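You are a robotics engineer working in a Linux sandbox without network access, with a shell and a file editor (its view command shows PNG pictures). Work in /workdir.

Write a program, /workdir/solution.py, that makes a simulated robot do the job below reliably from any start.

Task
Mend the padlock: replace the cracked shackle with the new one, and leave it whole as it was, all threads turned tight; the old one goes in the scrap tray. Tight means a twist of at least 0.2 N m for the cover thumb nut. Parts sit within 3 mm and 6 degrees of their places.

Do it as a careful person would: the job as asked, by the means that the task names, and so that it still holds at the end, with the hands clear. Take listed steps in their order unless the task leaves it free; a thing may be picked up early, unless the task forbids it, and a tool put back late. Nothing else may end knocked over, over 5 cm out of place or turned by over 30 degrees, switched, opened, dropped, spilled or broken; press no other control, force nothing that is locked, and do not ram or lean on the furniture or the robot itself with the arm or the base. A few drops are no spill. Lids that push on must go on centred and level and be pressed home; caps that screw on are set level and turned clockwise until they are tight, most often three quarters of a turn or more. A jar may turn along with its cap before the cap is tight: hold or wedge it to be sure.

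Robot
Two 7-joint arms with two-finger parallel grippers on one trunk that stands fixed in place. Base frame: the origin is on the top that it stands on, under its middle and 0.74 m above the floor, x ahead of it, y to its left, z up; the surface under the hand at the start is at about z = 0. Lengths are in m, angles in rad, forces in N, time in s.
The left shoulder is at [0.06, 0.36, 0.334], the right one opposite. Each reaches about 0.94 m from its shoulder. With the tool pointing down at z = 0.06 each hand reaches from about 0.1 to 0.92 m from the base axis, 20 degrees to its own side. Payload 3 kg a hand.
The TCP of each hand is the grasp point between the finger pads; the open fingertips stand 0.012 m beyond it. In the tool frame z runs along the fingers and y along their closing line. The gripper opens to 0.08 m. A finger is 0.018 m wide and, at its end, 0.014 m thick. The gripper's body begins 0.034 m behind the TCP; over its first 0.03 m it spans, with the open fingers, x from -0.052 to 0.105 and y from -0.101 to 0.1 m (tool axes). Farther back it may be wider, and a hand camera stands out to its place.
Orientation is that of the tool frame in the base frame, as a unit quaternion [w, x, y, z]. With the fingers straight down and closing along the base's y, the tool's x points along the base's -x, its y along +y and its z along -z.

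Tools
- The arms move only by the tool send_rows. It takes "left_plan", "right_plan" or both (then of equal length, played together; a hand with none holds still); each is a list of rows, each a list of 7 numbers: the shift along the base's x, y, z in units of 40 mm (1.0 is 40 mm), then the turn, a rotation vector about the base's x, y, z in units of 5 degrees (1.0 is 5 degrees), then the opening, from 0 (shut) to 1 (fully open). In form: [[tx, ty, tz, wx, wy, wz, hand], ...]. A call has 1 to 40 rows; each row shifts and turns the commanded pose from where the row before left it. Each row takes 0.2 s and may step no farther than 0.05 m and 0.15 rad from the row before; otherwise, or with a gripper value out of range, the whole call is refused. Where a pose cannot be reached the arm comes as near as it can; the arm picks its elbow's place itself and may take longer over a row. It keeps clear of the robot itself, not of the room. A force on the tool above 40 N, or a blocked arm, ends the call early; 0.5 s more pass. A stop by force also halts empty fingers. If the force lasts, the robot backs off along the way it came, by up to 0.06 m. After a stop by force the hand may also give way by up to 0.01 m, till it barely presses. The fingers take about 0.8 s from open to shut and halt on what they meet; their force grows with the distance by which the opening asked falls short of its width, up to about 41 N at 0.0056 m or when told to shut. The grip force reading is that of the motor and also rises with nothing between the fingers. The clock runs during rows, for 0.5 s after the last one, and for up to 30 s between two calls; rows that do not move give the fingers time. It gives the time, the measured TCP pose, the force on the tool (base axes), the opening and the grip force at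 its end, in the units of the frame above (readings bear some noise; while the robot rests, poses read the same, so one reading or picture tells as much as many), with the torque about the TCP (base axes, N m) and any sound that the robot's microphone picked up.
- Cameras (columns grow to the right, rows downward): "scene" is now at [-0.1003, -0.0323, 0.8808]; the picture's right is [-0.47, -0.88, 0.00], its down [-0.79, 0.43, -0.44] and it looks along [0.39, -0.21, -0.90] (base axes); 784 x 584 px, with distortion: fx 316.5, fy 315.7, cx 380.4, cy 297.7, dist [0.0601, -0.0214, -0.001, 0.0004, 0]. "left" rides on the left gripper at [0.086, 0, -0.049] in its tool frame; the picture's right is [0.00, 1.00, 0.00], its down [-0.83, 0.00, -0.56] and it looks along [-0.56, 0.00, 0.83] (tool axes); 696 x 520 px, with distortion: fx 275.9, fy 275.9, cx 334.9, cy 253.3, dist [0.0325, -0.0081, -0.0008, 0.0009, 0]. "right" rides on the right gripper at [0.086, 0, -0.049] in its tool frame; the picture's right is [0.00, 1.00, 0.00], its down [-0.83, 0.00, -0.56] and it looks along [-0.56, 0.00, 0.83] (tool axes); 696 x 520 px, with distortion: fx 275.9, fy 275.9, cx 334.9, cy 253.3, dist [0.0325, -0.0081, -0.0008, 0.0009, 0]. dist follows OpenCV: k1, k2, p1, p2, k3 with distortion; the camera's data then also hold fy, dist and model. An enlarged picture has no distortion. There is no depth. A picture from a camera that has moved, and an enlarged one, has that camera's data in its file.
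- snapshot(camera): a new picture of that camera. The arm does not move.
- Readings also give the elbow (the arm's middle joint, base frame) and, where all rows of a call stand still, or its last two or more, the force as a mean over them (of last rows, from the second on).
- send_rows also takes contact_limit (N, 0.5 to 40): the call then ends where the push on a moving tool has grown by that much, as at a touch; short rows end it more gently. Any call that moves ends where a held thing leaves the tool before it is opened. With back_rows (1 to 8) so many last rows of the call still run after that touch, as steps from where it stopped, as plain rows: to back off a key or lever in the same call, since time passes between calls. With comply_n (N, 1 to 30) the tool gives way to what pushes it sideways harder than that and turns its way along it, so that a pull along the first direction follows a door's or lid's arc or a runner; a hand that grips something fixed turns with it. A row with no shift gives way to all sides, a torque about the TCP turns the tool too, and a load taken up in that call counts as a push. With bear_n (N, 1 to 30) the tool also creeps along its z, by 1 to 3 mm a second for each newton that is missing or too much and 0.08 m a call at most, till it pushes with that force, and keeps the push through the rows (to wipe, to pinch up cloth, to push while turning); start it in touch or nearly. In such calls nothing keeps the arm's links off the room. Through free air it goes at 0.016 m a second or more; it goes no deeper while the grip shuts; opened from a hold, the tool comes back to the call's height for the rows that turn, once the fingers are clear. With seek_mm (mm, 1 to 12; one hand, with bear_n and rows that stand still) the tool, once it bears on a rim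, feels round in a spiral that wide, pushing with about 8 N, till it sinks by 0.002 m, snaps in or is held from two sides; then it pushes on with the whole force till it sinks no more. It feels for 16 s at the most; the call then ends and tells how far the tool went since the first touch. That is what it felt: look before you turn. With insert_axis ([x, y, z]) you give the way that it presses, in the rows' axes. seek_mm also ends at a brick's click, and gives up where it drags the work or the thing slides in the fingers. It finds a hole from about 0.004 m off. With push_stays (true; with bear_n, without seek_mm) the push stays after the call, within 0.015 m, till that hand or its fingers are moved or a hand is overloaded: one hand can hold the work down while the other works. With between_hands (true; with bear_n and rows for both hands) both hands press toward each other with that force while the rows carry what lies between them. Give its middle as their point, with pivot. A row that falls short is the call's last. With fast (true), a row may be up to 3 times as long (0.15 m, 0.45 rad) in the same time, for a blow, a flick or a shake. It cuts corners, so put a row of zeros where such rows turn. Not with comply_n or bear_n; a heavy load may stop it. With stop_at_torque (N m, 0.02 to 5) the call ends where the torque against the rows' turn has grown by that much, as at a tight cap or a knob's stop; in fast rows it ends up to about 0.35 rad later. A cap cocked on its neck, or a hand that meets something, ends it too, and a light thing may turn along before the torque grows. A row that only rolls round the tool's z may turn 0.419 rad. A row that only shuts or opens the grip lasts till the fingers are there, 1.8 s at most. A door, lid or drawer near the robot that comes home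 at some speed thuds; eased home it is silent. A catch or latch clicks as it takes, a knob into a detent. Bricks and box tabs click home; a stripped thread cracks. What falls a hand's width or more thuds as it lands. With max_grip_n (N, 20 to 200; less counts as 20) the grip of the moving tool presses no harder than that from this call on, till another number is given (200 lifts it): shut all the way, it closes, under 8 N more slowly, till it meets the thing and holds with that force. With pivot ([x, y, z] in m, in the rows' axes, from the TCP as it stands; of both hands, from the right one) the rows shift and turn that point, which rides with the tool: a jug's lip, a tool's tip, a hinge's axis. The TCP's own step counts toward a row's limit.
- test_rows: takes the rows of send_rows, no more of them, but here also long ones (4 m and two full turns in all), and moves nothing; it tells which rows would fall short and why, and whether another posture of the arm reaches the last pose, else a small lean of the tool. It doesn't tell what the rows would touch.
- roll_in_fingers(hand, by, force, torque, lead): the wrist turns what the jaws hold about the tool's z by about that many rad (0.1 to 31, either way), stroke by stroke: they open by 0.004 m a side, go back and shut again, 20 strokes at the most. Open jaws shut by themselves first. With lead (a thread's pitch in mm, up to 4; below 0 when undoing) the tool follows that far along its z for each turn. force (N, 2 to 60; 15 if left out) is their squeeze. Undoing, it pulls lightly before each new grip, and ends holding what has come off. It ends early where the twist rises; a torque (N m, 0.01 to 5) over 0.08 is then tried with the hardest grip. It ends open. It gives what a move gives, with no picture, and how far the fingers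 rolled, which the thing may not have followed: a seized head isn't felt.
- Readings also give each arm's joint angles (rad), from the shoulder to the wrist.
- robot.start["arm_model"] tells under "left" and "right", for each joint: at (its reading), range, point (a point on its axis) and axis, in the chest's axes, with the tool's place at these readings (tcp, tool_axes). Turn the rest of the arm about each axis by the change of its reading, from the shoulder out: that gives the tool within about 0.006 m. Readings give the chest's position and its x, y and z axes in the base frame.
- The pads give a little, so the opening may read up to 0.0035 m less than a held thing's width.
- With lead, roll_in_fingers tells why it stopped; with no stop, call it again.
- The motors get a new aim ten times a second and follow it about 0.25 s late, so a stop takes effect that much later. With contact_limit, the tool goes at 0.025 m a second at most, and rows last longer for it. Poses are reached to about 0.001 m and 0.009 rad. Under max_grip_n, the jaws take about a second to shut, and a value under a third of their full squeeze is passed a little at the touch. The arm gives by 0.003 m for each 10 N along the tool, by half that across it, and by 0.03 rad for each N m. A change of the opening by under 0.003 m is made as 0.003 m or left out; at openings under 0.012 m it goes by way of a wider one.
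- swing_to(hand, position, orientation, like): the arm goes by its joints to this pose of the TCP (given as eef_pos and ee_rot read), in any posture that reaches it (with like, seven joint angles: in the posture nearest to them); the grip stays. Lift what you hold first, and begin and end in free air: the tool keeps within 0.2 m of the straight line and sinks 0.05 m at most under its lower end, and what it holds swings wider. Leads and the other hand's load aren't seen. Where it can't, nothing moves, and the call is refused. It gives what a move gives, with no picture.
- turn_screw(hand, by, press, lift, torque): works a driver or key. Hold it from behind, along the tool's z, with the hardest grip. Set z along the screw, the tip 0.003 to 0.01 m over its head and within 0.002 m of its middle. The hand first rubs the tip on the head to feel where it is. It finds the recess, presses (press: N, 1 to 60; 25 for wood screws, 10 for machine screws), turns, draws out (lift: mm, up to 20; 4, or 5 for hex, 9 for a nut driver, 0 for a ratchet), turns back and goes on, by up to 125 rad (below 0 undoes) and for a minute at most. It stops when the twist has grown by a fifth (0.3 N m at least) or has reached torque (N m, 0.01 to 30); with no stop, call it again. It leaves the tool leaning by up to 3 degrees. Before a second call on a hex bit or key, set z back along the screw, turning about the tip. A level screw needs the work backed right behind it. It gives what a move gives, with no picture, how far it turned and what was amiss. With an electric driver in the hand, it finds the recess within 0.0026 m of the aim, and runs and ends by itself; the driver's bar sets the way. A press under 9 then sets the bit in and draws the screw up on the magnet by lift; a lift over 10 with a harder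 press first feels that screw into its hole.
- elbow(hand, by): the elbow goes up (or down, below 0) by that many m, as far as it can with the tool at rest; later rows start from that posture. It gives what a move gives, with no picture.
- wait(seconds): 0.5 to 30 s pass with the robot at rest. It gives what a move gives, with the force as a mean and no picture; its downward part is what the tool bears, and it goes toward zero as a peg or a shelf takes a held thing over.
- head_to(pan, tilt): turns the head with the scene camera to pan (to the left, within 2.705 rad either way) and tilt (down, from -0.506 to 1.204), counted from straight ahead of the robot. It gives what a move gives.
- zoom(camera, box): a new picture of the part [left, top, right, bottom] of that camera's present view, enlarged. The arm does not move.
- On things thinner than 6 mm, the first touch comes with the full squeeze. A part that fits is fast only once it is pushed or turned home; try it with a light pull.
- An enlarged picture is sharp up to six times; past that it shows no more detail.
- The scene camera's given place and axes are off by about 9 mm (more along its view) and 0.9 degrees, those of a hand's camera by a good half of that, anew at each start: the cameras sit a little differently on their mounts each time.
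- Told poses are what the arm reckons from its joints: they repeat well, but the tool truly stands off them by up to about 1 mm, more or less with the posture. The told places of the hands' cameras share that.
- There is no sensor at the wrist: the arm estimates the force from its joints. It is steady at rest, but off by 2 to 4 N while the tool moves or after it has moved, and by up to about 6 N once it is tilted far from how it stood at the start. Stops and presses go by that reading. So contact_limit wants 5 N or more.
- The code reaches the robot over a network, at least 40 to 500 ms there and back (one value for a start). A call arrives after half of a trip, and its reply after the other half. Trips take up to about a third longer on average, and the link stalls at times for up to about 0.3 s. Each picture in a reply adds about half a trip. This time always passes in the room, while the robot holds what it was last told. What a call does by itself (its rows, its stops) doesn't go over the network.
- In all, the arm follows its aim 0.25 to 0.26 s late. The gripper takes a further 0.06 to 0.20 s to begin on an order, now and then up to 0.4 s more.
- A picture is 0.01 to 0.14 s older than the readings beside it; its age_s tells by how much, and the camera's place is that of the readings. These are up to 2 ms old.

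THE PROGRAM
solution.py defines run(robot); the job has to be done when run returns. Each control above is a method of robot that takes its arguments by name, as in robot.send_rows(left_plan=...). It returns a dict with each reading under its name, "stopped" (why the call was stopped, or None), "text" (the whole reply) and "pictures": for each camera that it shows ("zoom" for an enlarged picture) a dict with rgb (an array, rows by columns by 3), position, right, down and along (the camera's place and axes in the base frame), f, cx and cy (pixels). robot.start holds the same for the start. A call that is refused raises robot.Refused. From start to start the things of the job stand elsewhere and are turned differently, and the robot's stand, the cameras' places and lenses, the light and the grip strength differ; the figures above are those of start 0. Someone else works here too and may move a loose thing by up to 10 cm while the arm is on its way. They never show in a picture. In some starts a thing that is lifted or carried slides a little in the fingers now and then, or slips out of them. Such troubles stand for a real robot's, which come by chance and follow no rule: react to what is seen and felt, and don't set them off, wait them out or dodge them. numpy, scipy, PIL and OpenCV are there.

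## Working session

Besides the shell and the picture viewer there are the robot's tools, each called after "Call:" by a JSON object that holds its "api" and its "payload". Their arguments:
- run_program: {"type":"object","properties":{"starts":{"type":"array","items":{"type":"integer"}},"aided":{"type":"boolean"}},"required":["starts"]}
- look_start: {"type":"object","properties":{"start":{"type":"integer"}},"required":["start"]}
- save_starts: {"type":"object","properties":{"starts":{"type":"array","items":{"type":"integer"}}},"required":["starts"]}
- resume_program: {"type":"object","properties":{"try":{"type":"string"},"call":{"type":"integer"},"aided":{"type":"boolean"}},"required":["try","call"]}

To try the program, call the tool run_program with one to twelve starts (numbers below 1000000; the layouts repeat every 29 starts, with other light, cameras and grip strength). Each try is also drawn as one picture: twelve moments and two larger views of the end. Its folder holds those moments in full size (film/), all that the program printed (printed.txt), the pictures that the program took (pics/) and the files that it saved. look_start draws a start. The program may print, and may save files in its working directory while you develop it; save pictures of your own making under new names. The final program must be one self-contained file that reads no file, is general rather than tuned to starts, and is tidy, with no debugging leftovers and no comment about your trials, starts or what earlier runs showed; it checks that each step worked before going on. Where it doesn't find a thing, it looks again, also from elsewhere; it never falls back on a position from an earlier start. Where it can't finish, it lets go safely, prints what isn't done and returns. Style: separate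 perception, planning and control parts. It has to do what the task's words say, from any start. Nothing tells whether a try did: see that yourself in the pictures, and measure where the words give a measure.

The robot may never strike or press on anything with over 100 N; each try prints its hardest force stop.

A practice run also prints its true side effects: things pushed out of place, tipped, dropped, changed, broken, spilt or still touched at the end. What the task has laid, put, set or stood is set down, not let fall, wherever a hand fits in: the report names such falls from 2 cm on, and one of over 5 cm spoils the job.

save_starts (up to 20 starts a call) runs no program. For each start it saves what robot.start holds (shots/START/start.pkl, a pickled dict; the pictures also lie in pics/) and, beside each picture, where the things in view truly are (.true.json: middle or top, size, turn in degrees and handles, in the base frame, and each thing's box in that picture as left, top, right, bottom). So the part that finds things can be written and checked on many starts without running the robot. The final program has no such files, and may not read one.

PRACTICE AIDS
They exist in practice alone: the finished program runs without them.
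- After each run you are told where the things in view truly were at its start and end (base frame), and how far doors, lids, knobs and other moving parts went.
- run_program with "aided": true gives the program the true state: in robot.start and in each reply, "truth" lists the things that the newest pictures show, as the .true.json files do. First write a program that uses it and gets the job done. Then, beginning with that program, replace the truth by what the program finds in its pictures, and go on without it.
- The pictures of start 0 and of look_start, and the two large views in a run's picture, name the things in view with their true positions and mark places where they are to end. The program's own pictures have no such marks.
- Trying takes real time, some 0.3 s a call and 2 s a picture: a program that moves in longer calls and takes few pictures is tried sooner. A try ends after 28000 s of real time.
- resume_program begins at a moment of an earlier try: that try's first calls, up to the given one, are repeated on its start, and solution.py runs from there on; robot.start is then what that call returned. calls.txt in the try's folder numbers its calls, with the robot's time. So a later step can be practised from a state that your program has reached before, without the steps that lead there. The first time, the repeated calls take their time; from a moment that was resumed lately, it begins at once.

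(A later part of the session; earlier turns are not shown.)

```bash
cd /workdir; awk '$1>800' runs/026_start50/log.txt | grep -v "follow_part\|fit_leaning\|recognise" | cut -c1-260 | tail -60; grep -h "resume_posture\|swing_to\|elbow" runs/026_start50/log.txt | cut -c1-150
```

```text
 800.3    . 553 r 3  (147.1 -29.3 50.1) yaw 167.1 tilt 0.1 F [-0.4, 0.0, -0.8] Mz 0.07 gap 0.0244 41.6 q7 -37  
 801.4    . 554 r 1  (147.1 -29.3 50.1) yaw 167.1 tilt 0.1 F [-0.5, 0.2, -0.6] Mz -0.05 gap 0.0374 0.1 q7 -37  
 802.8    . 555 r 2  (147.2 -29.5 51.2) yaw 167.0 tilt 0.1 F [-0.4, -0.8, 0.6] Mz -0.14 gap 0.0244 39.3 q7 -37  
 804.1    . 556 r 3  (146.7 -29.3 51.1) yaw 159.5 tilt 0.1 F [-0.6, 0.9, 1.1] Mz 0.32 gap 0.0244 40.3 q7 -30  
 805.2    . 557 r 1  (147.7 -29.1 51.2) yaw 158.9 tilt 0.1 F [-0.3, 0.5, -0.7] Mz -0.21 gap 0.0377 0.0 q7 -29  
 805.2 firm_up twist 0.26
 806.1    . 558 r 1  (147.6 -29.1 51.2) yaw 158.9 tilt 0.1 F [-0.4, 0.6, -1.1] Mz -0.21 gap 0.0377 0.1 q7 -29  
 807.4    . 559 r 3  (147.3 -29.2 95.5) yaw 158.9 tilt 0.1 F [0.7, 1.2, -0.8] Mz -0.3 gap 0.0377 0.0 q7 -37  
 809.8    . 561 r 8  (147.3 -29.9 92.8) yaw -153.8 tilt 0.1 F [0.1, 1.2, -0.4] Mz -0.15 gap 0.0799 0.3 q7 -82  
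 809.8    # 562 zoom {'camera': 'right', 'box': [218, 156, 472, 346]}
 815.9    . 564 r 25  (146.9 -29.7 92.8) yaw 26.0 tilt 0.3 F [0.5, 0.9, -0.2] Mz -0.01 gap 0.0799 0.0 q7 72  
 815.9    # 565 zoom {'camera': 'right', 'box': [211, 205, 428, 367]}
 815.9 measure_lock (157.9 -29.8 27.0) yaw -1.5 tilt 0.0
 815.9 gauge_nut (147.2 -29.0 48.5) yaw -0.0 tilt 0.0 sup 0.93
 815.9 locate === thumb nut (147.2 -29.0 48.5) yaw -0.0 tilt 0.0 sup 0.93
 815.9 PRINT The thumb nut is down and bore 0.26 N m.
 818.6    . 567 r 7  (195.4 -0.2 149.8) yaw 45.0 tilt 0.2 F [-1.2, 0.4, -0.7] Mz -0.01 gap 0.0799 0.1 q7 56  
 826.5    . 569 r 22  (435.7 -366.4 320.9) yaw 8.9 tilt 1.2 F [-0.4, -0.1, -0.2] Mz -0.19 gap 0.0799 0.1 q7 35 stopped in row 20 (right hand): the arm was blocked; the commanded pose is now the measured one 
 829.3    # 570 elbow {'hand': 'right', 'by': 0.15}
 831.8    . 572 r 14  (434.4 -353.3 320.8) yaw 10.5 tilt 4.4 F [-2.3, 1.1, -0.1] Mz -0.2 gap 0.0799 0.0 q7 34 stopped in row 2 (right hand): the arm was blocked (forearm on something outside); the commanded pose is now the measured one 
 833.7    # 573 elbow {'hand': 'right', 'by': 0.15}
 835.6    . 575 r 14  (434.0 -349.3 321.3) yaw 11.1 tilt 5.0 F [-1.1, 1.1, -0.8] Mz -0.23 gap 0.0799 0.2 q7 31 stopped in row 2 (right hand): the arm was blocked (forearm on something outside); the commanded pose is now the measured one 
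 837.5    # 576 elbow {'hand': 'right', 'by': 0.15}
 837.5 PRINT Stopping: the right arm does not get out of the way.
 838.3    . 577 r 1  (433.9 -349.3 321.4) yaw 11.1 tilt 5.1 F [-0.8, -0.3, -0.2] Mz -0.16 gap 0.0799 0.1 q7 0  
 839.3    . 578 r 2  (433.8 -349.1 321.3) yaw 11.1 tilt 0.1 F [-1.0, 0.4, 0.5] Mz -0.1 gap 0.0799 0.0 q7 5  
 839.3 PRINT Not done: see that the cracked shackle is still in the tray; take the hands away.
  45.9 resume_posture [ 0.39 -0.48 -0.64  2.5  -0.33  1.06 -0.04] [-0.11 -0.39 -0.17  2.5  -0.08  1.02 -0.23]
  62.1 resume_posture [ 0.4  -0.48 -0.64  2.49 -0.32  1.07 -0.03] [-0.11 -0.39 -0.17  2.5  -0.08  1.02 -0.23]
 313.6    # 220 swing_to {'hand': 'left', 'position': [0.25, 0.7804, 0.3191], 'orientation': [-0.0020010358041123266, -0.49925843312602547, 0.86644850
 313.6 resume_posture [-0.42 -0.31 -0.69  2.37 -0.23  1.04  0.08] [-0.41 -0.33 -0.7   2.37 -0.24  1.03  0.08]
 361.0 resume_posture [ 0.13 -0.41 -0.4   2.5  -0.18  1.03 -0.15] [-0.11 -0.39 -0.17  2.5  -0.08  1.02 -0.23]
 412.2 resume_posture [ 0.34 -0.46 -0.59  2.5  -0.29  1.05 -0.05] [-0.11 -0.39 -0.17  2.5  -0.08  1.02 -0.23]
 447.0 resume_posture [ 0.5  -0.52 -0.74  2.49 -0.38  1.08  0.01] [-0.11 -0.39 -0.17  2.5  -0.08  1.02 -0.23]
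 494.4    # 342 swing_to {'hand': 'right', 'position': [0.4601, -0.481, 0.3199], 'orientation': [-0.000999997500009375, 0.00199999500001875, 0.9999975
 494.4 resume_posture [-0.11 -0.38 -0.18  2.5  -0.08  1.02 -0.23] [-0.11 -0.39 -0.17  2.5  -0.08  1.02 -0.23]
 509.7 resume_posture [-0.13 -0.38 -0.15  2.5  -0.07  1.02 -0.24] [-0.11 -0.39 -0.17  2.5  -0.08  1.02 -0.23]
 561.6 resume_posture [-0.94 -0.25 -0.2   2.37 -0.06  1.01 -0.06] [-0.41 -0.33 -0.7   2.37 -0.24  1.03  0.08]
 612.8 resume_posture [-0.27 -0.38 -0.02  2.51 -0.01  1.02 -0.28] [-0.11 -0.39 -0.17  2.5  -0.08  1.02 -0.23]
 829.3    # 570 elbow {'hand': 'right', 'by': 0.15}
 833.7    # 573 elbow {'hand': 'right', 'by': 0.15}
 837.5    # 576 elbow {'hand': 'right', 'by': 0.15}
```

View /workdir/runs/026_start50/film.png

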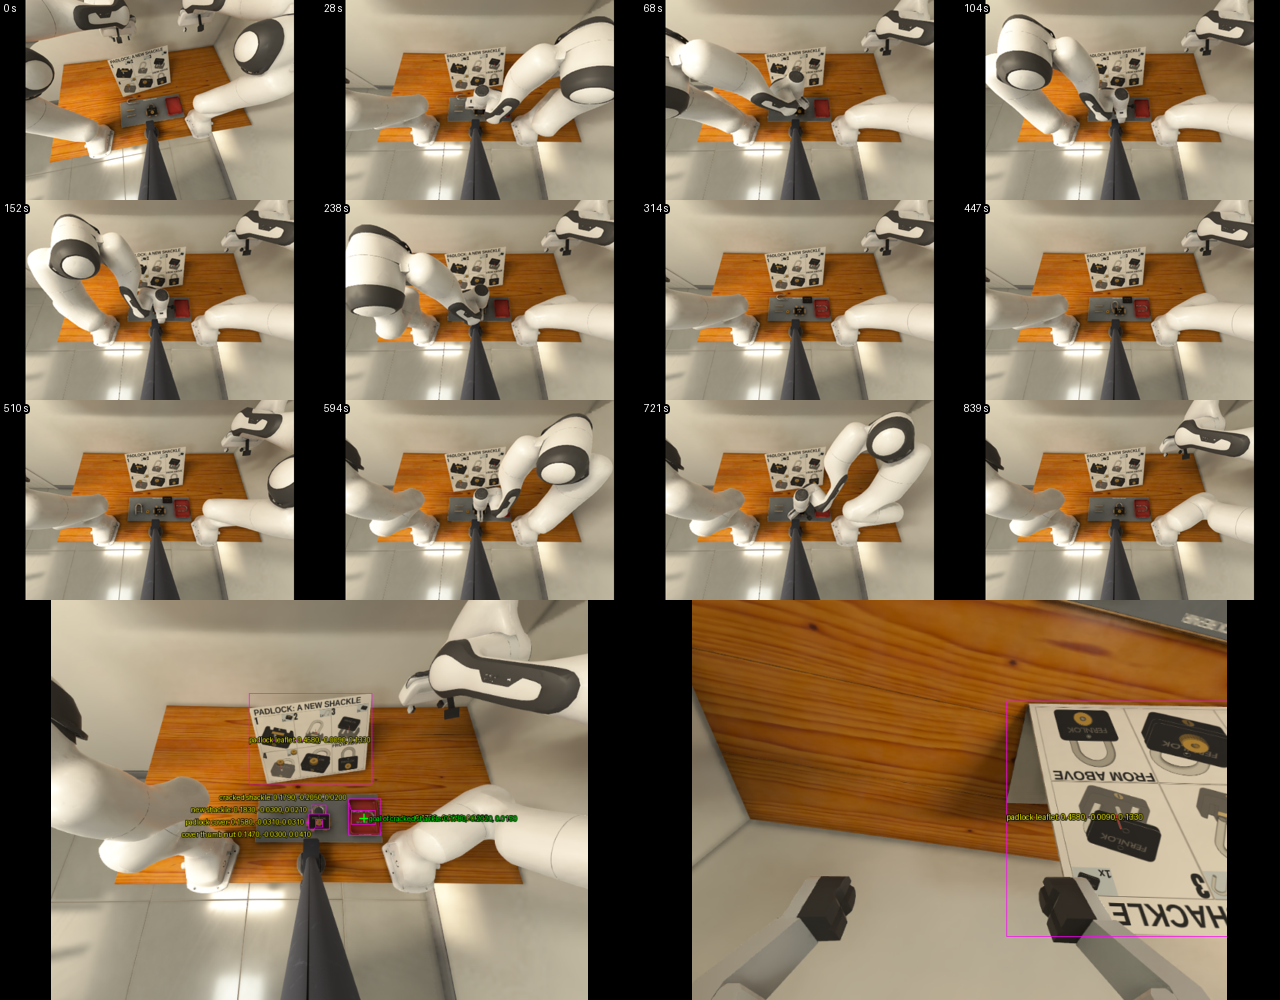

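```bash
cd /workdir; cat runs/021_start21/printed.txt | cut -c1-220 | grep -v "^    " | head -30; grep -h "resume_posture" runs/026_start*/log.txt | awk '{ $1=""; print }' | grep "\-0.2[0-9]\]$" | cut -c17-60 | sort | uniq | head -70; for d in runs/026_start*; do echo $d $(grep -c swing_to $d/log.txt) $(grep -E " r [0-9]+  \(19[3-6]\.[0-9] -?[01]\.[0-9] 1[45][0-9]" $d/log.txt | awk '{print $NF}' | tr '\n' ' ') "| L" $(grep -E " l [0-9]+  \(19[3-6]\.[0-9] -?[01]\.[0-9] 1[45][0-9]" $d/log.txt | awk '{print $NF}' | tr '\n' ' '); done
```

```text
parked (249.7 780.0 320.3) yaw 59.9 tilt 0.1 [0.007, 0.39, 0.655] [-0.46 -0.31 -0.66  2.37 -0.22  1.03  0.07]
entered (185.3 -20.2 150.2) yaw -45.0 tilt 0.1 [0.057, 0.2991, 0.655] [ 0.59 -0.1   0.69  2.72  0.13  0.5   0.37]
rep 0 True (317.9 112.2 107.1) yaw -6.9 tilt 0.1 [0.1019, 0.3021, 0.6531] [ 0.05 -0.05  0.75  2.86  0.11  0.32  0.56]
rep 1 True (317.9 111.7 107.3) yaw -7.5 tilt 0.4 [0.0969, 0.296, 0.652] [-0.2  -0.06  1.01  2.85  0.18  0.33  0.5 ]
rep 2 True (317.7 112.3 107.4) yaw -7.0 tilt 0.3 [0.0869, 0.287, 0.6509] [-0.39 -0.1   1.22  2.86  0.29  0.33  0.44]
rep 3 True (317.8 111.5 107.9) yaw -7.0 tilt 0.3 [-0.0469, 0.18, 0.585] [-0.63 -0.64  1.64  2.76  1.14  0.71 -0.13]
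: [0.0149, -0.371, 0.6569]|chest position: [0.0, -0.0001, 0.334]|chest axes: [[1.0, 0.0, 0.0], [0.0, 1.0, 0.0], [0.0, 0.0, 1.0]]|head pan, tilt: [-0.002, 1.199]
elbow 0.05 (317.9 111.4 107.9) yaw -7.1 tilt 0.3 [0.0192, 0.2281, 0.63] [-0.63 -0.35  1.59  2.8   0.83  0.48  0.07]
: [0.0149, -0.371, 0.6569]|chest position: [0.0, -0.0001, 0.334]|chest axes: [[1.0, 0.0, 0.0], [0.0, 1.0, 0.0], [0.0, 0.0, 1.0]]|head pan, tilt: [-0.002, 1.199]
elbow 0.1 (317.9 111.3 107.8) yaw -7.1 tilt 0.3 [0.0601, 0.2621, 0.6461] [-0.58 -0.19  1.48  2.83  0.52  0.38  0.28]
: [0.0149, -0.371, 0.6569]|chest position: [0.0, -0.0001, 0.334]|chest axes: [[1.0, 0.0, 0.0], [0.0, 1.0, 0.0], [0.0, 0.0, 1.0]]|head pan, tilt: [-0.002, 1.199]
elbow -0.25 (318.0 111.5 107.6) yaw -7.0 tilt 0.3 [-0.112, 0.139, 0.502] [-0.61 -0.99  1.64  2.73  1.36  1.02 -0.24]
out (249.4 780.0 319.8) yaw 60.0 tilt 0.3 [0.096, 0.3472, 0.6578] [-1.61 -0.27  0.44  2.38  0.14  1.01 -0.21]
True
in (184.3 -19.9 150.5) yaw -44.8 tilt 0.3 [-0.1381, 0.246, 0.5679] [-0.15 -0.75  1.53  2.64  1.06  0.9  -0.26]
[ 0.02 -0.39 -0.3 2.5 -0.14 1.03 -0.18] [-0.
[ 0.04 -0.4 -0.31 2.5 -0.15 1.02 -0.18] [-0.
[ 0.06 -0.4 -0.34 2.5 -0.15 1.03 -0.18] [-0.
[ 0.1 -0.41 -0.37 2.5 -0.18 1.03 -0.15] [-0.
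[ 0.13 -0.41 -0.4 2.5 -0.18 1.03 -0.15] [-0.
[ 0.18 -0.42 -0.45 2.5 -0.2 1.03 -0.13] [-0.
[ 0.29 -0.44 -0.55 2.49 -0.26 1.05 -0.09] [-
[ 0.34 -0.46 -0.59 2.5 -0.29 1.05 -0.05] [-0
[ 0.35 -0.46 -0.61 2.49 -0.29 1.06 -0.06] [-
[ 0.36 -0.47 -0.62 2.5 -0.31 1.06 -0.04] [-0
[ 0.37 -0.47 -0.62 2.49 -0.3 1.06 -0.04] [-0
[ 0.37 -0.47 -0.62 2.49 -0.32 1.06 -0.04] [-
[ 0.38 -0.47 -0.63 2.49 -0.31 1.06 -0.04] [-
[ 0.38 -0.48 -0.63 2.5 -0.32 1.06 -0.03] [-0
[ 0.39 -0.48 -0.64 2.5 -0.33 1.06 -0.04] [-0
[ 0.4 -0.47 -0.65 2.49 -0.32 1.07 -0.04] [-0
[ 0.4 -0.48 -0.64 2.49 -0.32 1.07 -0.03] [-0
[ 0.4 -0.48 -0.65 2.49 -0.33 1.06 -0.03] [-0
[ 0.41 -0.48 -0.66 2.48 -0.32 1.07 -0.03] [-
[ 0.41 -0.48 -0.66 2.49 -0.33 1.07 -0.02] [-
[ 0.41 -0.48 -0.66 2.49 -0.33 1.07 -0.03] [-
[ 0.42 -0.48 -0.66 2.49 -0.33 1.07 -0.03] [-
[ 0.42 -0.48 -0.67 2.49 -0.33 1.07 -0.03] [-
[ 0.43 -0.49 -0.67 2.49 -0.34 1.07 -0.02] [-
[ 0.43 -0.49 -0.68 2.49 -0.34 1.07 -0.02] [-
[ 0.44 -0.49 -0.69 2.49 -0.34 1.08 -0.01] [-
[ 0.46 -0.49 -0.7 2.49 -0.36 1.08 0. ] [-0.0
[ 0.46 -0.5 -0.7 2.49 -0.36 1.07 -0.01] [-0.
[ 0.46 -0.5 -0.7 2.49 -0.36 1.08 0. ] [-0.06
[ 0.48 -0.5 -0.72 2.48 -0.37 1.09 0. ] [-0.1
[ 0.48 -0.51 -0.72 2.49 -0.37 1.08 0.01] [-0
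[ 0.48 -0.51 -0.72 2.49 -0.38 1.08 0.02] [-0
[ 0.5 -0.52 -0.74 2.49 -0.38 1.08 0.01] [-0.
[ 0.55 -0.54 -0.78 2.48 -0.41 1.1 0.04] [-0.
[ 0.55 -0.54 -0.78 2.48 -0.42 1.1 0.05] [-0.
[-0.06 -0.39 -0.22 2.5 -0.1 1.02 -0.21] [-0.
[-0.08 -0.39 -0.2 2.51 -0.09 1.01 -0.22] [-0
[-0.09 -0.39 -0.19 2.5 -0.08 1.02 -0.23] [-0
[-0.11 -0.38 -0.18 2.5 -0.08 1.02 -0.23] [-0
[-0.11 -0.39 -0.17 2.5 -0.08 1.02 -0.22] [-0
[-0.13 -0.38 -0.15 2.49 -0.07 1.03 -0.24] [-
[-0.13 -0.38 -0.15 2.5 -0.07 1.02 -0.24] [-0
[-0.14 -0.38 -0.15 2.5 -0.07 1.02 -0.24] [-0
[-0.16 -0.39 -0.13 2.5 -0.05 1.02 -0.25] [-0
[-0.2 -0.38 -0.09 2.5 -0.03 1.02 -0.27] [-0.
[-0.27 -0.38 -0.02 2.51 -0.01 1.02 -0.28] [-
[-0.6 -0.4 0.29 2.5 0.13 1.03 -0.39] [-0.12 
[-0.62 -0.39 0.3 2.5 0.14 1.03 -0.41] [-0.12
runs/026_start31 2 23 24 24 24 14 14 43 | L 17 28 16 15
runs/026_start34 1 22 22 22 22 18 | L 18 28 17 16 16 16
runs/026_start35 2 23 24 24 24 27 | L 15 33 15 9 11 8 9 10
runs/026_start41 1 23 23 23 23 13 14 24 | L 17 30 17 16
runs/026_start42 2 23 24 23 23 29 | L 17 30 17 16
runs/026_start43 1 16 23 23 23 23 22 22 24 25 24 | L 16 30 16 15
runs/026_start45 1 24 24 24 23 19 | L 18 33 17 16
runs/026_start47 1 22 23 23 23 18 18 17 16 -5 -4 -8 | L 18 30 17 17
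runs/026_start49 0 22 23 | L
runs/026_start50 2 23 23 23 22 19 19 23 22 24 25 26 16 14 15 10 11 56 | L 18 31 17 -3
runs/026_start54 1 22 24 23 23 19 19 20 | L 16 29 15 15
runs/026_start55 3 22 23 22 23 25 15 22 23 25 15 23 23 23 | L 17 29 16 18
```

```bash
cd /workdir; cat src/40_planning.py
```

```text
# ---------------------------------------------------------------------------------------------
# Planning: what stands where
# ---------------------------------------------------------------------------------------------


class Relief:
    """Heights over the table, on a grid in the base frame."""

    low, high, step = np.array([-0.1, -0.5]), np.array([0.7, 0.5]), 2 * MM
    shape = tuple(np.rint((high - low) / step).astype(int))

    def __init__(self, heights=None):
        self.heights = np.zeros(self.shape, np.float32) if heights is None else heights

    @classmethod
    def of_board(cls, board):
        cells = np.moveaxis(np.indices(cls.shape), 0, -1) * cls.step + cls.low
        x, y = np.moveaxis((cells - board[:2, 3]) @ board[:2, :2], -1, 0)
        relief = cls()
        for x0, x1, y0, y1, top in BOARD_BOXES:
            relief.heights[(x >= x0) & (x <= x1) & (y >= y0) & (y <= y1)] = top
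        return relief

    @classmethod
    def of_points(cls, points):
        relief = cls()
        np.maximum.at(relief.heights, cls.cells(points), points[:, 2])
        return cls(cv2.morphologyEx(relief.heights, cv2.MORPH_CLOSE, np.ones((5, 5), np.uint8)))

    @classmethod
    def cells(cls, points):
        cells = np.rint((np.asarray(points)[..., :2] - cls.low) / cls.step).astype(int)
        return tuple(np.moveaxis(np.clip(cells, 0, np.array(cls.shape) - 1), -1, 0))

    def under(self, points):
        return self.heights[self.cells(points)]

    def clearance(self, points):
        """How far the points could sink before the first of them touches."""
        return np.min(points[..., 2] - self.under(points), axis=-1)

    def widened(self, margin):
        return Relief(cv2.dilate(self.heights, disc(2 * margin / self.step))) if margin else self

    def __or__(self, other):
        return Relief(np.maximum(self.heights, other.heights))


class Bench:
    """What is known of the work place. `parts` holds the poses of the parts that are at rest."""

    def __init__(self):
        self.board = None
        self.fixtures = Relief()
        self.leaflet = Relief()
        self.parts = {}

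    def set_board(self, board):
        self.board = board
        self.fixtures = Relief.of_board(board)

    def move_board(self, board):
        change = board @ inverse(self.board)
        self.parts = {part: change @ T for part, T in self.parts.items()}
        self.set_board(board)

    def surfaces(self, without=None):
        """The true relief: what a part may lie on."""
        return self.relief(0, without) | self.leaflet

    def obstacles(self, margin, without=None):
        """The relief with a margin round everything."""
        return self.relief(margin, without) | self.leaflet.widened(8 * MM)

    def relief(self, margin, without):
        relief = self.fixtures
        for part, T in self.parts.items():
            if part is not without:
                relief = relief | Relief.of_points(apply(T, part.body()))
        return relief.widened(margin)

    def seat(self, part):
        return self.parts[CASE] @ SEAT[part]

    def is_seat(self, part, T):
        """Whether this pose is the part's place in the lock; the nut may be anywhere on its stud."""
        if part is NUT:
            x, y, rise = apply(inverse(self.seat(NUT)), T[:3, 3])
            return np.hypot(x, y) < 3 * MM and -2 * MM < rise < THREAD_LENGTH + 2 * MM
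        distance, angle = gap_between(T, self.seat(part))
        return distance < 2.2 * MM and angle < np.radians(3.5)

    def seated(self, part):
        return part in self.parts and self.is_seat(part, self.parts[part])

    def move_lock(self, case):
        """Take note of where the case now lies, with what is seated in it; far off, the board too."""
        if gap_between(case, self.board @ CASE_ON_BOARD)[0] > 3 * MM:
            self.move_board(shifted(self.board, (case - self.board @ CASE_ON_BOARD)[:3, 3] * [1, 1, 0]))
        change = case @ inverse(self.parts[CASE])
        for part in [CASE] + [part for part in SEAT if self.seated(part)]:
            self.parts[part] = change @ self.parts[part]

    def in_tray(self, part):
        body = apply(inverse(self.parts[TRAY]) @ self.parts[part], part.body())
        return np.all(np.abs(body[:, :2]) < TRAY.half)

    def reserved(self):
        """The room that the work on the lock and at the tray needs."""
        seat = self.seat(NEW_SHACKLE)
        fingers = grid((-12 * MM, -48 * MM), (12 * MM, 48 * MM), 4 * MM)
        points = [apply(seat, fingers), apply(seat, NEW_SHACKLE.body())]
        points += [apply(self.parts[part], part.body()) for part in (CASE, TRAY)]
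        return Relief.of_points(np.concatenate(points))

    def laid_aside(self, part):
        """Whether the part lies level and out of the way."""
        T = self.parts[part]
        return tilt_of(T) < FLAT_ENOUGH and not self.reserved().under(apply(T, part.body())).any()

    def let_fall(self, part, T):
        """Take note that a part has come down from this pose."""
        T = levelled(T)
        self.parts[part] = shifted(T, -self.surfaces(part).clearance(apply(T, part.body())) * UP)


# ---------------------------------------------------------------------------------------------
# Planning: grips, places and routes
#
# A hand's frame lies at its TCP with z up, y along the closing line and the camera towards -x.
# ---------------------------------------------------------------------------------------------

WIDEST = 80 * MM
FINGER_TIP = 12 * MM      # beyond the TCP
HOVER = 45 * MM           # an empty hand takes its last look this far over its grip
HEADROOM = 6 * MM         # between what moves and what it passes over
LOWEST_EMPTY = 70 * MM    # an empty hand travels at least this high
HIGHEST = 0.32
MEETING = (0.40, 0.0, 0.40)    # one hand passes a part to the other here
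GREATEST_LEAN = np.radians(28)


def hand_body(gap, opening):
    """Points on the underside of a hand whose fingers move between two gaps."""
    finger = np.concatenate([
        grid((-9 * MM, gap / 2), (9 * MM, opening / 2 + 14 * MM), 3 * MM, -FINGER_TIP),
        grid((-11 * MM, opening / 2), (11 * MM, opening / 2 + 24 * MM), 4 * MM, 4 * MM),
        grid((-11 * MM, opening / 2), (11 * MM, opening / 2 + 36 * MM), 6 * MM, 16 * MM)])
    palm = grid((-0.052, -0.101), (0.052, 0.101), 13 * MM, 34 * MM)
    camera = grid((-0.105, -0.05), (-0.052, 0.05), 13 * MM, 34 * MM)
    return np.concatenate([finger, finger * [1, -1, 1], palm, camera])


def raised_clear(hand, body, obstacles, least=0.0):
    """The pose lifted till the body has headroom, and by `least` in any case."""
    return shifted(hand, max(least, HEADROOM - obstacles.clearance(apply(hand, body))) * UP)


class Wrist:
    """How far an arm can turn a hand that points down."""

    def __init__(self, model):
        self.shoulder = np.array(model["point"][0][:2])
        self.sense = np.sign(model["axis"][-1][2] / -model["tool_axes"][2][2])
        self.limits = np.array(model["range"][-1]) + np.radians([22, -14])

    def yaws(self, T):
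        """The least and the greatest yaw at this place."""
        x, y = T[:2, 3] - self.shoulder
        return np.sort(np.arctan2(y, x) + self.sense * self.limits)

    def yaw(self, T):
        """The pose's yaw, counted on beyond half a turn as the wrist does."""
        middle = self.yaws(T).mean()
        return middle + wrapped(yaw_of(T) - middle)

    def allows(self, T):
        least, greatest = self.yaws(T)
        return least - 1e-6 <= self.yaw(T) <= greatest + 1e-6

    def turn(self, start, goal):
        return self.yaw(goal) - self.yaw(start)


@dataclass
class Hold:
    """A way to pinch a part, in the part's frame."""

    point: tuple          # between the fingers
    yaw: float            # of the hand
    width: float
    span: float           # between the two places that the finger tips have to reach below,
    depths: tuple         # and how far at least and at most
    cost: float = 0.0
    leaning: bool = False  # whether the hand leans as the part does


def shackle_holds():
    wire, bow, depths = Shackle.wire, Shackle.bow, (1.5 * MM, 3.5 * MM)
    bulge = 2.6 * MM      # of the bow over the width of a finger
    holds = []
    for flip, extra in ((0, 0), (np.pi, 0.4)):
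        holds += [Hold((x * MM, 0, 0), flip, 2 * (bow + wire), 2 * bow, depths, cost + extra)
                  for x, cost in ((-1, 0), (-13, 1.0), (-26, 1.4))]
        holds += [Hold((x * MM, y, 0), flip, 2 * wire, 0, depths, cost + extra)
                  for x, cost in ((-13, 2), (-32, 2), (-22, 2.1), (-3, 2.4), (-42, 3)) for y in (bow, -bow)]
        holds += [Hold(apply(pose(yaw=a), (bow - bulge / 2, 0, 0)), flip + a + np.pi / 2,
                       2 * wire + bulge, 0, depths, 2.5 + extra) for a in np.radians([-50, -25, 0, 25, 50])]
    return holds


def cover_holds():
    width, length, depths = 2 * COVER.half_x, 2 * COVER.half_y, (3.5 * MM, 6 * MM)
    holds = []
    for flip in (0, np.pi):
        holds += [Hold((0, y * MM, 0), flip + np.pi / 2, width, width, depths, abs(y) / 12)
                  for y in range(-24, 25, 4)]
        holds += [Hold((x * MM, 0, 0), flip, length, length, depths, 4 + abs(x) / 12)
                  for x in range(-16, 17, 8)]
    return holds


NUT_HOLD = Hold((0, 0, 0), 0, 2 * NUT.radius, 2 * NUT.radius, (6 * MM, 9.5 * MM))
HOLDS = {
    NUT: [replace(NUT_HOLD, yaw=yaw) for yaw in np.radians(np.arange(0, 360, 15))],
    COVER: cover_holds(),
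    NEW_SHACKLE: shackle_holds(),
    OLD_SHACKLE: shackle_holds(),
}


@dataclass
class Grip:
    hold: Hold
    hand: np.ndarray
    opening: float
    slack: float          # how much higher the hand may stay
    cost: float

    @property
    def hover(self):
        return at_height(self.hand, max(self.hand[2, 3] + HOVER, LOWEST_EMPTY))


def plan_grip(hold, T, obstacles):
    """The hand's pose for a hold on a part at T, or None where the fingers have no room."""
    pinch = T @ pose(hold.point, hold.yaw)
    shallow, deep = hold.depths
    if hold.leaning:
        hand = pinch @ pose((0, 0, FINGER_TIP - deep))
    else:
        across = pinch[:3, 1]
        lowest = pinch[2, 3] - abs(across[2]) * hold.span / 2
        hand = pose([*pinch[:2, 3], lowest + FINGER_TIP - deep], np.arctan2(-across[0], across[1]))
    for play, extra in ((7 * MM, 0), (4 * MM, 0.3)):
        opening = min(hold.width + 2 * play, WIDEST)
        lift = max(0, 1 * MM - obstacles.clearance(apply(hand, hand_body(hold.width, opening))))
        if lift <= deep - shallow:
            return Grip(hold, shifted(hand, lift * UP), opening, deep - shallow - lift,
                        hold.cost + extra + 0.1 * lift / MM)
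    return None


@dataclass
class Load:
    """A part between the fingers; its poses are in the hand's frame."""

    part: Part
    held: np.ndarray
    width: float
    seen: np.ndarray = None    # as it showed in the camera, which tells whether it slides

    def points(self):
        return apply(self.held, self.part.body())

    def hand_for(self, target):
        """The upright hand that brings the part down on the surface under this level pose."""
        turn = pose(yaw=yaw_of(target) - yaw_of(self.held))
        place = apply(target, self.part.middle) - apply(turn @ self.held, self.part.middle)
        place[2] = target[2, 3] - self.part.rest_height - self.points()[:, 2].min()
        return shifted(turn, place)

    def fits_at(self, target, obstacles):
        """Whether the fingers have room to let go there."""
        fingers = hand_body(self.width, self.width + 10 * MM)
        return obstacles.clearance(apply(self.hand_for(target), fingers)) > -0.5 * MM

    def footprint(self, target):
        """Points on the part at this pose, and on the fingers that let it go there."""
        body = hand_body(self.width, self.width + 14 * MM)
        tips = apply(self.hand_for(target), body[body[:, 2] < 0])
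        return np.concatenate([apply(target, self.part.body()), tips])


def plan_grips(part, T, obstacles, hand, wrist, goal=None):
    """The grips on a part at T, the best first: those that can also set it down at the goal."""
    def rank(grip):
        load = Load(part, inverse(grip.hand) @ T, grip.hold.width)
        serves = goal is None or (wrist.allows(load.hand_for(goal)) and load.fits_at(goal, obstacles))
        return not serves, grip.cost + 0.05 * abs(wrist.turn(hand, grip.hand))

    holds = HOLDS[part]
    if FLAT_ENOUGH < tilt_of(T) < GREATEST_LEAN:
        holds = ([replace(hold, leaning=True) for hold in holds]
                 + [replace(hold, cost=hold.cost + 1.5) for hold in holds])
    grips = [plan_grip(hold, T, obstacles) for hold in holds]
    return sorted([grip for grip in grips if grip is not None and wrist.allows(grip.hand)], key=rank)


def free_room(load, bench, hand, wrists):
    """For each place on the board, how far it is from all that a load has to keep clear of."""
    loose = [apply(T, part.body()) for part, T in bench.parts.items()
             if part in SEAT and not bench.seated(part)]
    if load.part is NUT and bench.seated(COVER):
        cover = Load(COVER, pose((0, 0, -6 * MM), np.pi / 2), 2 * COVER.half_x)
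        loose += [cover.footprint(place) for place in plan_places(cover, bench, hand, wrists)[:1]]
    crowded = bench.obstacles(4 * MM) | bench.reserved().widened(3 * MM)
    if loose:
        crowded = crowded | Relief.of_points(np.concatenate(loose)).widened(10 * MM)
    free = (crowded.heights < BOARD_TOP + MM).astype(np.uint8)
    return Relief(cv2.distanceTransform(free, cv2.DIST_L2, 3) * Relief.step)


def plan_places(load, bench, hand, wrists):
    """Free places on the board to lay a load down, the best first.

    A good place is roomy, near, within both arms' reach, and has the part turned as in the lock.
    """
    part = load.part
    obstacles, room = bench.obstacles(4 * MM), free_room(load, bench, hand, wrists)
    spots = apply(bench.board, grid(0.02 - BOARD_HALF, BOARD_HALF - 0.02, 6 * MM,
                                    BOARD_TOP + part.rest_height))
    fingers = hand_body(load.width, load.width + 14 * MM)
    ranked = []
    for yaw in yaw_of(bench.board) + np.radians(np.arange(0, 360, 30)):
        first = pose(spots[0], yaw) @ pose([*-part.middle[:2], 0])
        shifts = (spots - spots[0])[:, None]
        body = apply(first, part.body()) + shifts
        grip = load.hand_for(first)
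        places = grip[:3, 3] + shifts[:, 0]
        space = room.under(body).min(axis=1)
        borne = np.mean(bench.fixtures.under(body) > 0, axis=1)
        clear = obstacles.clearance(apply(grip, fingers) + shifts)
        cramped = sum(ramp(np.linalg.norm(places[:, :2] - wrist.shoulder, axis=1), 0.30, 0.27)
                      for wrist in wrists) + ramp(np.linalg.norm(places[:, :2], axis=1), 0.16, 0.13)
        askew = 0 if part is NUT else ramp(abs(wrapped(yaw - yaw_of(bench.board))), 0.6, 1.6)
        cost = (2 * ramp(space, 15 * MM, 0) + 5 * (1 - borne) + 2 * cramped + 3 * askew
                + 4 * np.linalg.norm(places - hand[:3, 3], axis=1)
                + 0.2 * abs(wrapped(yaw_of(grip) - yaw_of(hand))))
        good = np.flatnonzero((space > 0) & (borne > 0.85) & (clear > -0.5 * MM))
        while len(good):
            best = good[np.argmin(cost[good])]
            ranked.append((cost[best], shifted(first, shifts[best, 0])))
            good = good[np.linalg.norm(spots[good] - spots[best], axis=1) > 0.05]
    places = [place for _, place in sorted(ranked, key=lambda entry: entry[0])]
    return rail_places(load, bench) + places if isinstance(part, Shackle) else places


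def rail_places(load, bench):
    """The poses in which a shackle lies across both rails, if they are free."""
    obstacles = bench.obstacles(3 * MM)
    places = [bench.board @ RAILS @ pose(yaw=yaw) @ pose((17 * MM, 0, Shackle.wire))
              for yaw in (0, np.pi)]
    return [place for place in places if load.fits_at(place, obstacles)
            and obstacles.clearance(apply(place, load.part.body())) > -MM]


def tray_places(load, bench):
    """The poses in which a load lies in the middle of the scrap tray."""
    obstacles, part = bench.obstacles(3 * MM), load.part
    floor = levelled(bench.parts[TRAY] @ TRAY.floor)
    places = [floor @ pose((0, 0, part.rest_height), yaw) @ pose(-part.middle)
              for yaw in np.radians([0, 180, 15, -15, 165, -165, 90, -90, 40, -40, 140, -140])]
    return [place for place in places if load.fits_at(place, obstacles)]


def plan_looks(point, hand, obstacles):
    """Poses from which an empty hand's camera looks down on a point, the nearest first."""
    for turn in np.radians([0, 30, -30, 60, -60, 90, -90, 120, -120, 150, -150, 180]):
        for ahead in (45 * MM, 10 * MM):
            look = pose(point, yaw_of(hand) + turn) @ pose((ahead, 0, 70 * MM))
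            clear = raised_clear(look, hand_body(WIDEST, WIDEST), obstacles)
            if clear[2, 3] < look[2, 3] + 0.03:
                yield clear


def plan_meetings():
    """Poses in which the two hands lie level and face each other, their fingers crosswise."""
    for yaws in np.radians([(0, 90), (-90, 0), (-45, 135), (-135, 45), (45, 45), (-45, -45)]):
        yield {side: twist([*MEETING, sense * np.pi / 2, 0, 0]) @ pose(yaw=yaw)
               for side, sense, yaw in zip(("left", "right"), (-1, 1), yaws)}


def plan_routes(start, goal, wrist, body, obstacles, hub, lowest):
    """Routes to a goal, the best first. Close to its shoulder an arm may have to step out first."""
    start = levelled(start)
    yield from routes_over(start, goal, wrist, body, obstacles, hub, lowest)
    outward = np.append(start[:2, 3] - wrist.shoulder, 0)
    if np.linalg.norm(outward) < 0.32:
        steps = [shifted(start, s * MM * unit(outward)) for s in range(0, 61, 3)]
        if all(obstacles.clearance(apply(T, body)) > 0 for T in steps):
            for route in routes_over(steps[-1], goal, wrist, body, obstacles, hub, lowest):
                yield [steps[-1], *route]


def routes_over(start, goal, wrist, body, obstacles, hub, lowest):
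    """Routes that go up, across at a clear height and down, the lowest first."""
    detours = [[], [pose(start[:3, 3], yaw_of(goal))], [pose(goal[:3, 3], yaw_of(start))],
               [pose(hub, yaw_of(start)), pose(hub, yaw_of(goal))]]
    routes = []
    for detour in detours:
        corners = [start, *detour, goal]
        if not all(wrist.allows(corner) for corner in corners[1:]):
            continue
        height = max(lowest, goal[2, 3])
        for A, B in zip(corners, corners[1:]):
            turn, shift = wrist.turn(A, B), B[:3, 3] - A[:3, 3]
            count = int(np.linalg.norm(shift[:2]) / (3 * MM) + abs(turn) / 0.04) + 2
            path = [at_height(pose(A[:3, 3] + s * shift, yaw_of(A) + s * turn), 0)
                    for s in np.linspace(0, 1, count)]
            height = max(height, HEADROOM - min(obstacles.clearance(apply(T, body)) for T in path))
        if height <= HIGHEST:
            route = [at_height(start, max(start[2, 3], height))]
            route += [at_height(corner, height) for corner in corners[1:]] + [goal]
            routes.append((height + 3 * MM * len(detour), route))
    return [route for _, route in sorted(routes, key=lambda entry: entry[0])]
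```

```bash
cd /workdir; cat src/50_control.py
```

```text
# ---------------------------------------------------------------------------------------------
# Control: the motions of one arm
# ---------------------------------------------------------------------------------------------


class Setback(Exception):
    """Something went otherwise than planned; the step begins again with a new look."""


class Unfinished(Exception):
    """The job cannot go on."""


ROW_SHIFT, ROW_TURN, ROWS_PER_CALL = 40 * MM, np.radians(5), 40
TOOL_TO_HAND = np.diag([-1.0, 1.0, -1.0])

# Paces: the greatest shift and turn of one row.
TRAVEL, CARRY, TRIAL = (45 * MM, 0.135), (18 * MM, 0.12), (0.1, 0.6)
ROLL_PER_ROW = 0.4
TOUCH = 6                 # N; a rise in force that counts as a touch
SQUEEZE = 11 * MM         # the jaws are told to close this much beyond what they grip
SNAG = 12                 # N; the same for lifting, where the force reading is less steady

# From over the robot's front to where an arm is out of the other's way: x, y and yaw in degrees.
WAYS_OUT = {"left": [(0.22, 0.0, -45), (0.40, 0.50, 0), (0.25, 0.78, 60)],
            "right": [(0.22, 0.0, 45), (0.40, -0.20, 20), (0.46, -0.48, 0)]}
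DOORSTEP_HEIGHT = 0.15
STAND_OFF = pose((0, 0, 0.08))    # of a hand from where it meets the other


class Arm:
    def __init__(self, robot, side):
        self.robot, self.side = robot, side
        self.wrist = Wrist(robot.start["arm_model"][side])
        self.way_out = [pose((x, y, HIGHEST), np.radians(yaw)) for x, y, yaw in WAYS_OUT[side]]
        self.load = None
        self.parked = False
        self.rest_posture = None
        self.read(robot.start)
        self.opening = min(self.gap, WIDEST)
        self.lens = View(robot.start["pictures"][side])
        self.mount = inverse(self.hand) @ self.lens.camera

    def read(self, reply):
        w, x, y, z = reply[f"{self.side}_ee_rot"]
        self.hand = pose(reply[f"{self.side}_eef_pos"],
                         rotation=Rotation.from_quat([x, y, z, w]).as_matrix() @ TOOL_TO_HAND)
        self.gap = reply[f"{self.side}_finger_gap"]
        self.torque = reply[f"{self.side}_moment"][2]
        self.joints = np.array(reply[f"{self.side}_joint angles"])

    def body(self):
        """Points on the underside of the hand and of what it holds."""
        if self.load is None:
            return hand_body(0, WIDEST)
        return np.concatenate([hand_body(self.load.width, self.load.width), self.load.points()])

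    def row(self, shift=(0, 0, 0), turn=(0, 0, 0)):
        return [*(float(v / ROW_SHIFT) for v in shift), *(float(v / ROW_TURN) for v in turn),
                float(self.opening / WIDEST)]

    def rows_between(self, start, goal, pace):
        """Rows along the straight way to a pose; an upright hand turns the way that its wrist allows."""
        shift = goal[:3, 3] - start[:3, 3]
        if max(tilt_of(start), tilt_of(goal)) > np.pi / 4:
            turn = Rotation.from_matrix(goal[:3, :3] @ start[:3, :3].T).as_rotvec()
            count = int(max(np.linalg.norm(shift) / pace[0], np.linalg.norm(turn) / pace[1])) + 1
            return [self.row(shift / count, turn / count)] * count
        turn = self.wrist.turn(start, goal)
        lean = lean_of(goal) - lean_of(start)
        angle = abs(turn) + np.linalg.norm(lean)
        count = int(max(np.linalg.norm(shift) / pace[0], angle / pace[1])) + 1
        share = np.linspace(0, 1, count + 1)[:, None]
        turns = Rotation.from_rotvec(lean_of(start) + share * lean) * Rotation.from_rotvec(share * turn * UP)
        return [self.row(shift / count, step) for step in (turns[1:] * turns[:-1].inv()).as_rotvec()]

    def legs(self, corners):
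        """The stretches from the hand's pose through these corners, without empty ones."""
        start = self.hand
        for i, corner in enumerate(corners):
            distance, angle = gap_between(start, corner)
            if distance > 1.5 * MM or angle > 0.02 or (i == len(corners) - 1 and start is self.hand):
                yield start, corner
                start = corner

    def send(self, rows, **options):
        """Play rows; tells whether they were stopped early."""
        for first in range(0, len(rows), ROWS_PER_CALL):
            plan = {f"{self.side}_plan": rows[first:first + ROWS_PER_CALL]}
            reply = self.robot.send_rows(**plan, **options)
            self.read(reply)
            if self.load is not None and self.gap < self.load.width - 5 * MM:
                raise Setback(f"the {self.load.part.name} slipped out of the fingers")
            if reply["stopped"]:
                return True
        return False

    def can_follow(self, corners):
        rows = [row for leg in self.legs(corners) for row in self.rows_between(*leg, TRIAL)]
        reply = self.robot.test_rows(**{f"{self.side}_plan": rows[:ROWS_PER_CALL]})
        return "fall short" not in reply["text"]

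    def follow(self, corners):
        """Move through free air, with a pause at each corner."""
        pace = TRAVEL if self.load is None else CARRY
        rows = [row for leg in self.legs(corners)
                for row in self.rows_between(*leg, pace) + [self.row()]]
        if self.send(rows):
            raise Setback(f"the {self.side} arm was stopped on its way")
        distance, angle = gap_between(self.hand, corners[-1])
        if distance > 10 * MM or angle > 0.1:
            raise Setback(f"the {self.side} arm fell short of its goal")

    def align(self, goal):
        """Move the short way to a pose as exactly as the arm can."""
        for _ in range(3):
            distance, angle = gap_between(self.hand, goal)
            if distance < 0.35 * MM and angle < 0.012:
                break
            if self.send(self.rows_between(self.hand, goal, CARRY)):
                raise Setback(f"the {self.side} arm was stopped on its way")

    def feel(self, goal, step, limit=TOUCH):
        """Move by short steps towards a pose; tells whether something was touched on the way."""
        return self.send(self.rows_between(self.hand, goal, (step, 0.05)), contact_limit=limit)

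    def sink(self, goal, creep, slack):
        """Go down to a pose by feel; tells whether the hand came within `slack` of its height.

        It creeps for the last stretch. The force reading alone can end a move, so a stop counts
        only when it comes twice at one height.
        """
        for stage, step, margin in ((shifted(goal, creep * UP), 4 * MM, 3 * MM), (goal, 1 * MM, slack)):
            last = np.inf
            while self.hand[2, 3] > stage[2, 3] + margin:
                if self.hand[2, 3] > last - 0.5 * MM:
                    return False
                last = self.hand[2, 3]
                self.feel(stage, step)
        return True

    def rise(self, height):
        self.follow([shifted(levelled(self.hand), height * UP)])

    def open_to(self, opening):
        self.load, self.opening = None, min(opening, WIDEST)
        self.send([self.row()])

    def squeeze(self, width):
        """Close with full force on something this wide, but no farther, should it slip out."""
        self.opening = width - SQUEEZE if width > 2 * SQUEEZE else 0.0
        if self.send([self.row()] * 2):
            self.send([self.row()] * 2)

    def roll(self, turn, rise=0.0, **options):
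        """Turn about the hand's own axis; tells how far it went and whether it was stopped."""
        count = int(abs(turn) / ROLL_PER_ROW) + 1
        before = self.hand
        stopped = self.send([self.row(rise / count * UP, turn / count * UP)] * count, **options)
        return self.wrist.turn(before, self.hand), stopped

    def look(self, point, radius):
        """An enlarged picture of what lies round a point."""
        self.lens.camera = self.hand @ self.mount
        reply = self.robot.zoom(camera=self.side, box=self.lens.box_round(point, radius))
        return View(reply["pictures"]["zoom"], self.lens.camera)

    def doorstep(self, hub):
        return pose([*hub[:2], DOORSTEP_HEIGHT], yaw_of(self.way_out[0]))

    def park_from_start(self):
        self.opening = WIDEST
        self.follow([at_height(levelled(self.hand), HIGHEST), *self.way_out[1:]])
        self.parked, self.rest_posture = True, self.joints

    def enter(self, hub):
        self.parked = False
        self.follow([*self.way_out[-2::-1], self.doorstep(hub)])

    def leave(self):
        """Go straight up and out of the other arm's way; False if the arm has no way there."""
        up = at_height(levelled(self.hand), HIGHEST)
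        routes = ([up, *self.way_out], [up, *self.way_out[1:]])
        route = next(filter(self.can_follow, routes), None)
        if route is not None:
            self.follow(route)
            self.parked = True
            self.resume_posture()
        return self.parked

    def back_away(self):
        """Open the hand and take it from a meeting with the other one out of the way."""
        self.open_to(self.gap + 12 * MM)
        self.follow([self.hand @ STAND_OFF, *self.way_out[1:]])
        self.parked = True
        self.resume_posture()

    def resume_posture(self):
        """Undo the drift of the elbow that comes of working close to the shoulder."""
        if np.abs(self.joints - self.rest_posture).max() > 0.7:
            x, y, z, w = Rotation.from_matrix(self.hand[:3, :3] @ TOOL_TO_HAND).as_quat().tolist()
            with suppress(self.robot.Refused):
                self.read(self.robot.swing_to(hand=self.side, position=self.hand[:3, 3].tolist(),
                                              orientation=[w, x, y, z], like=self.rest_posture.tolist()))

    def raise_elbow(self):
        with suppress(self.robot.Refused):
            self.read(self.robot.elbow(hand=self.side, by=0.15))
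```

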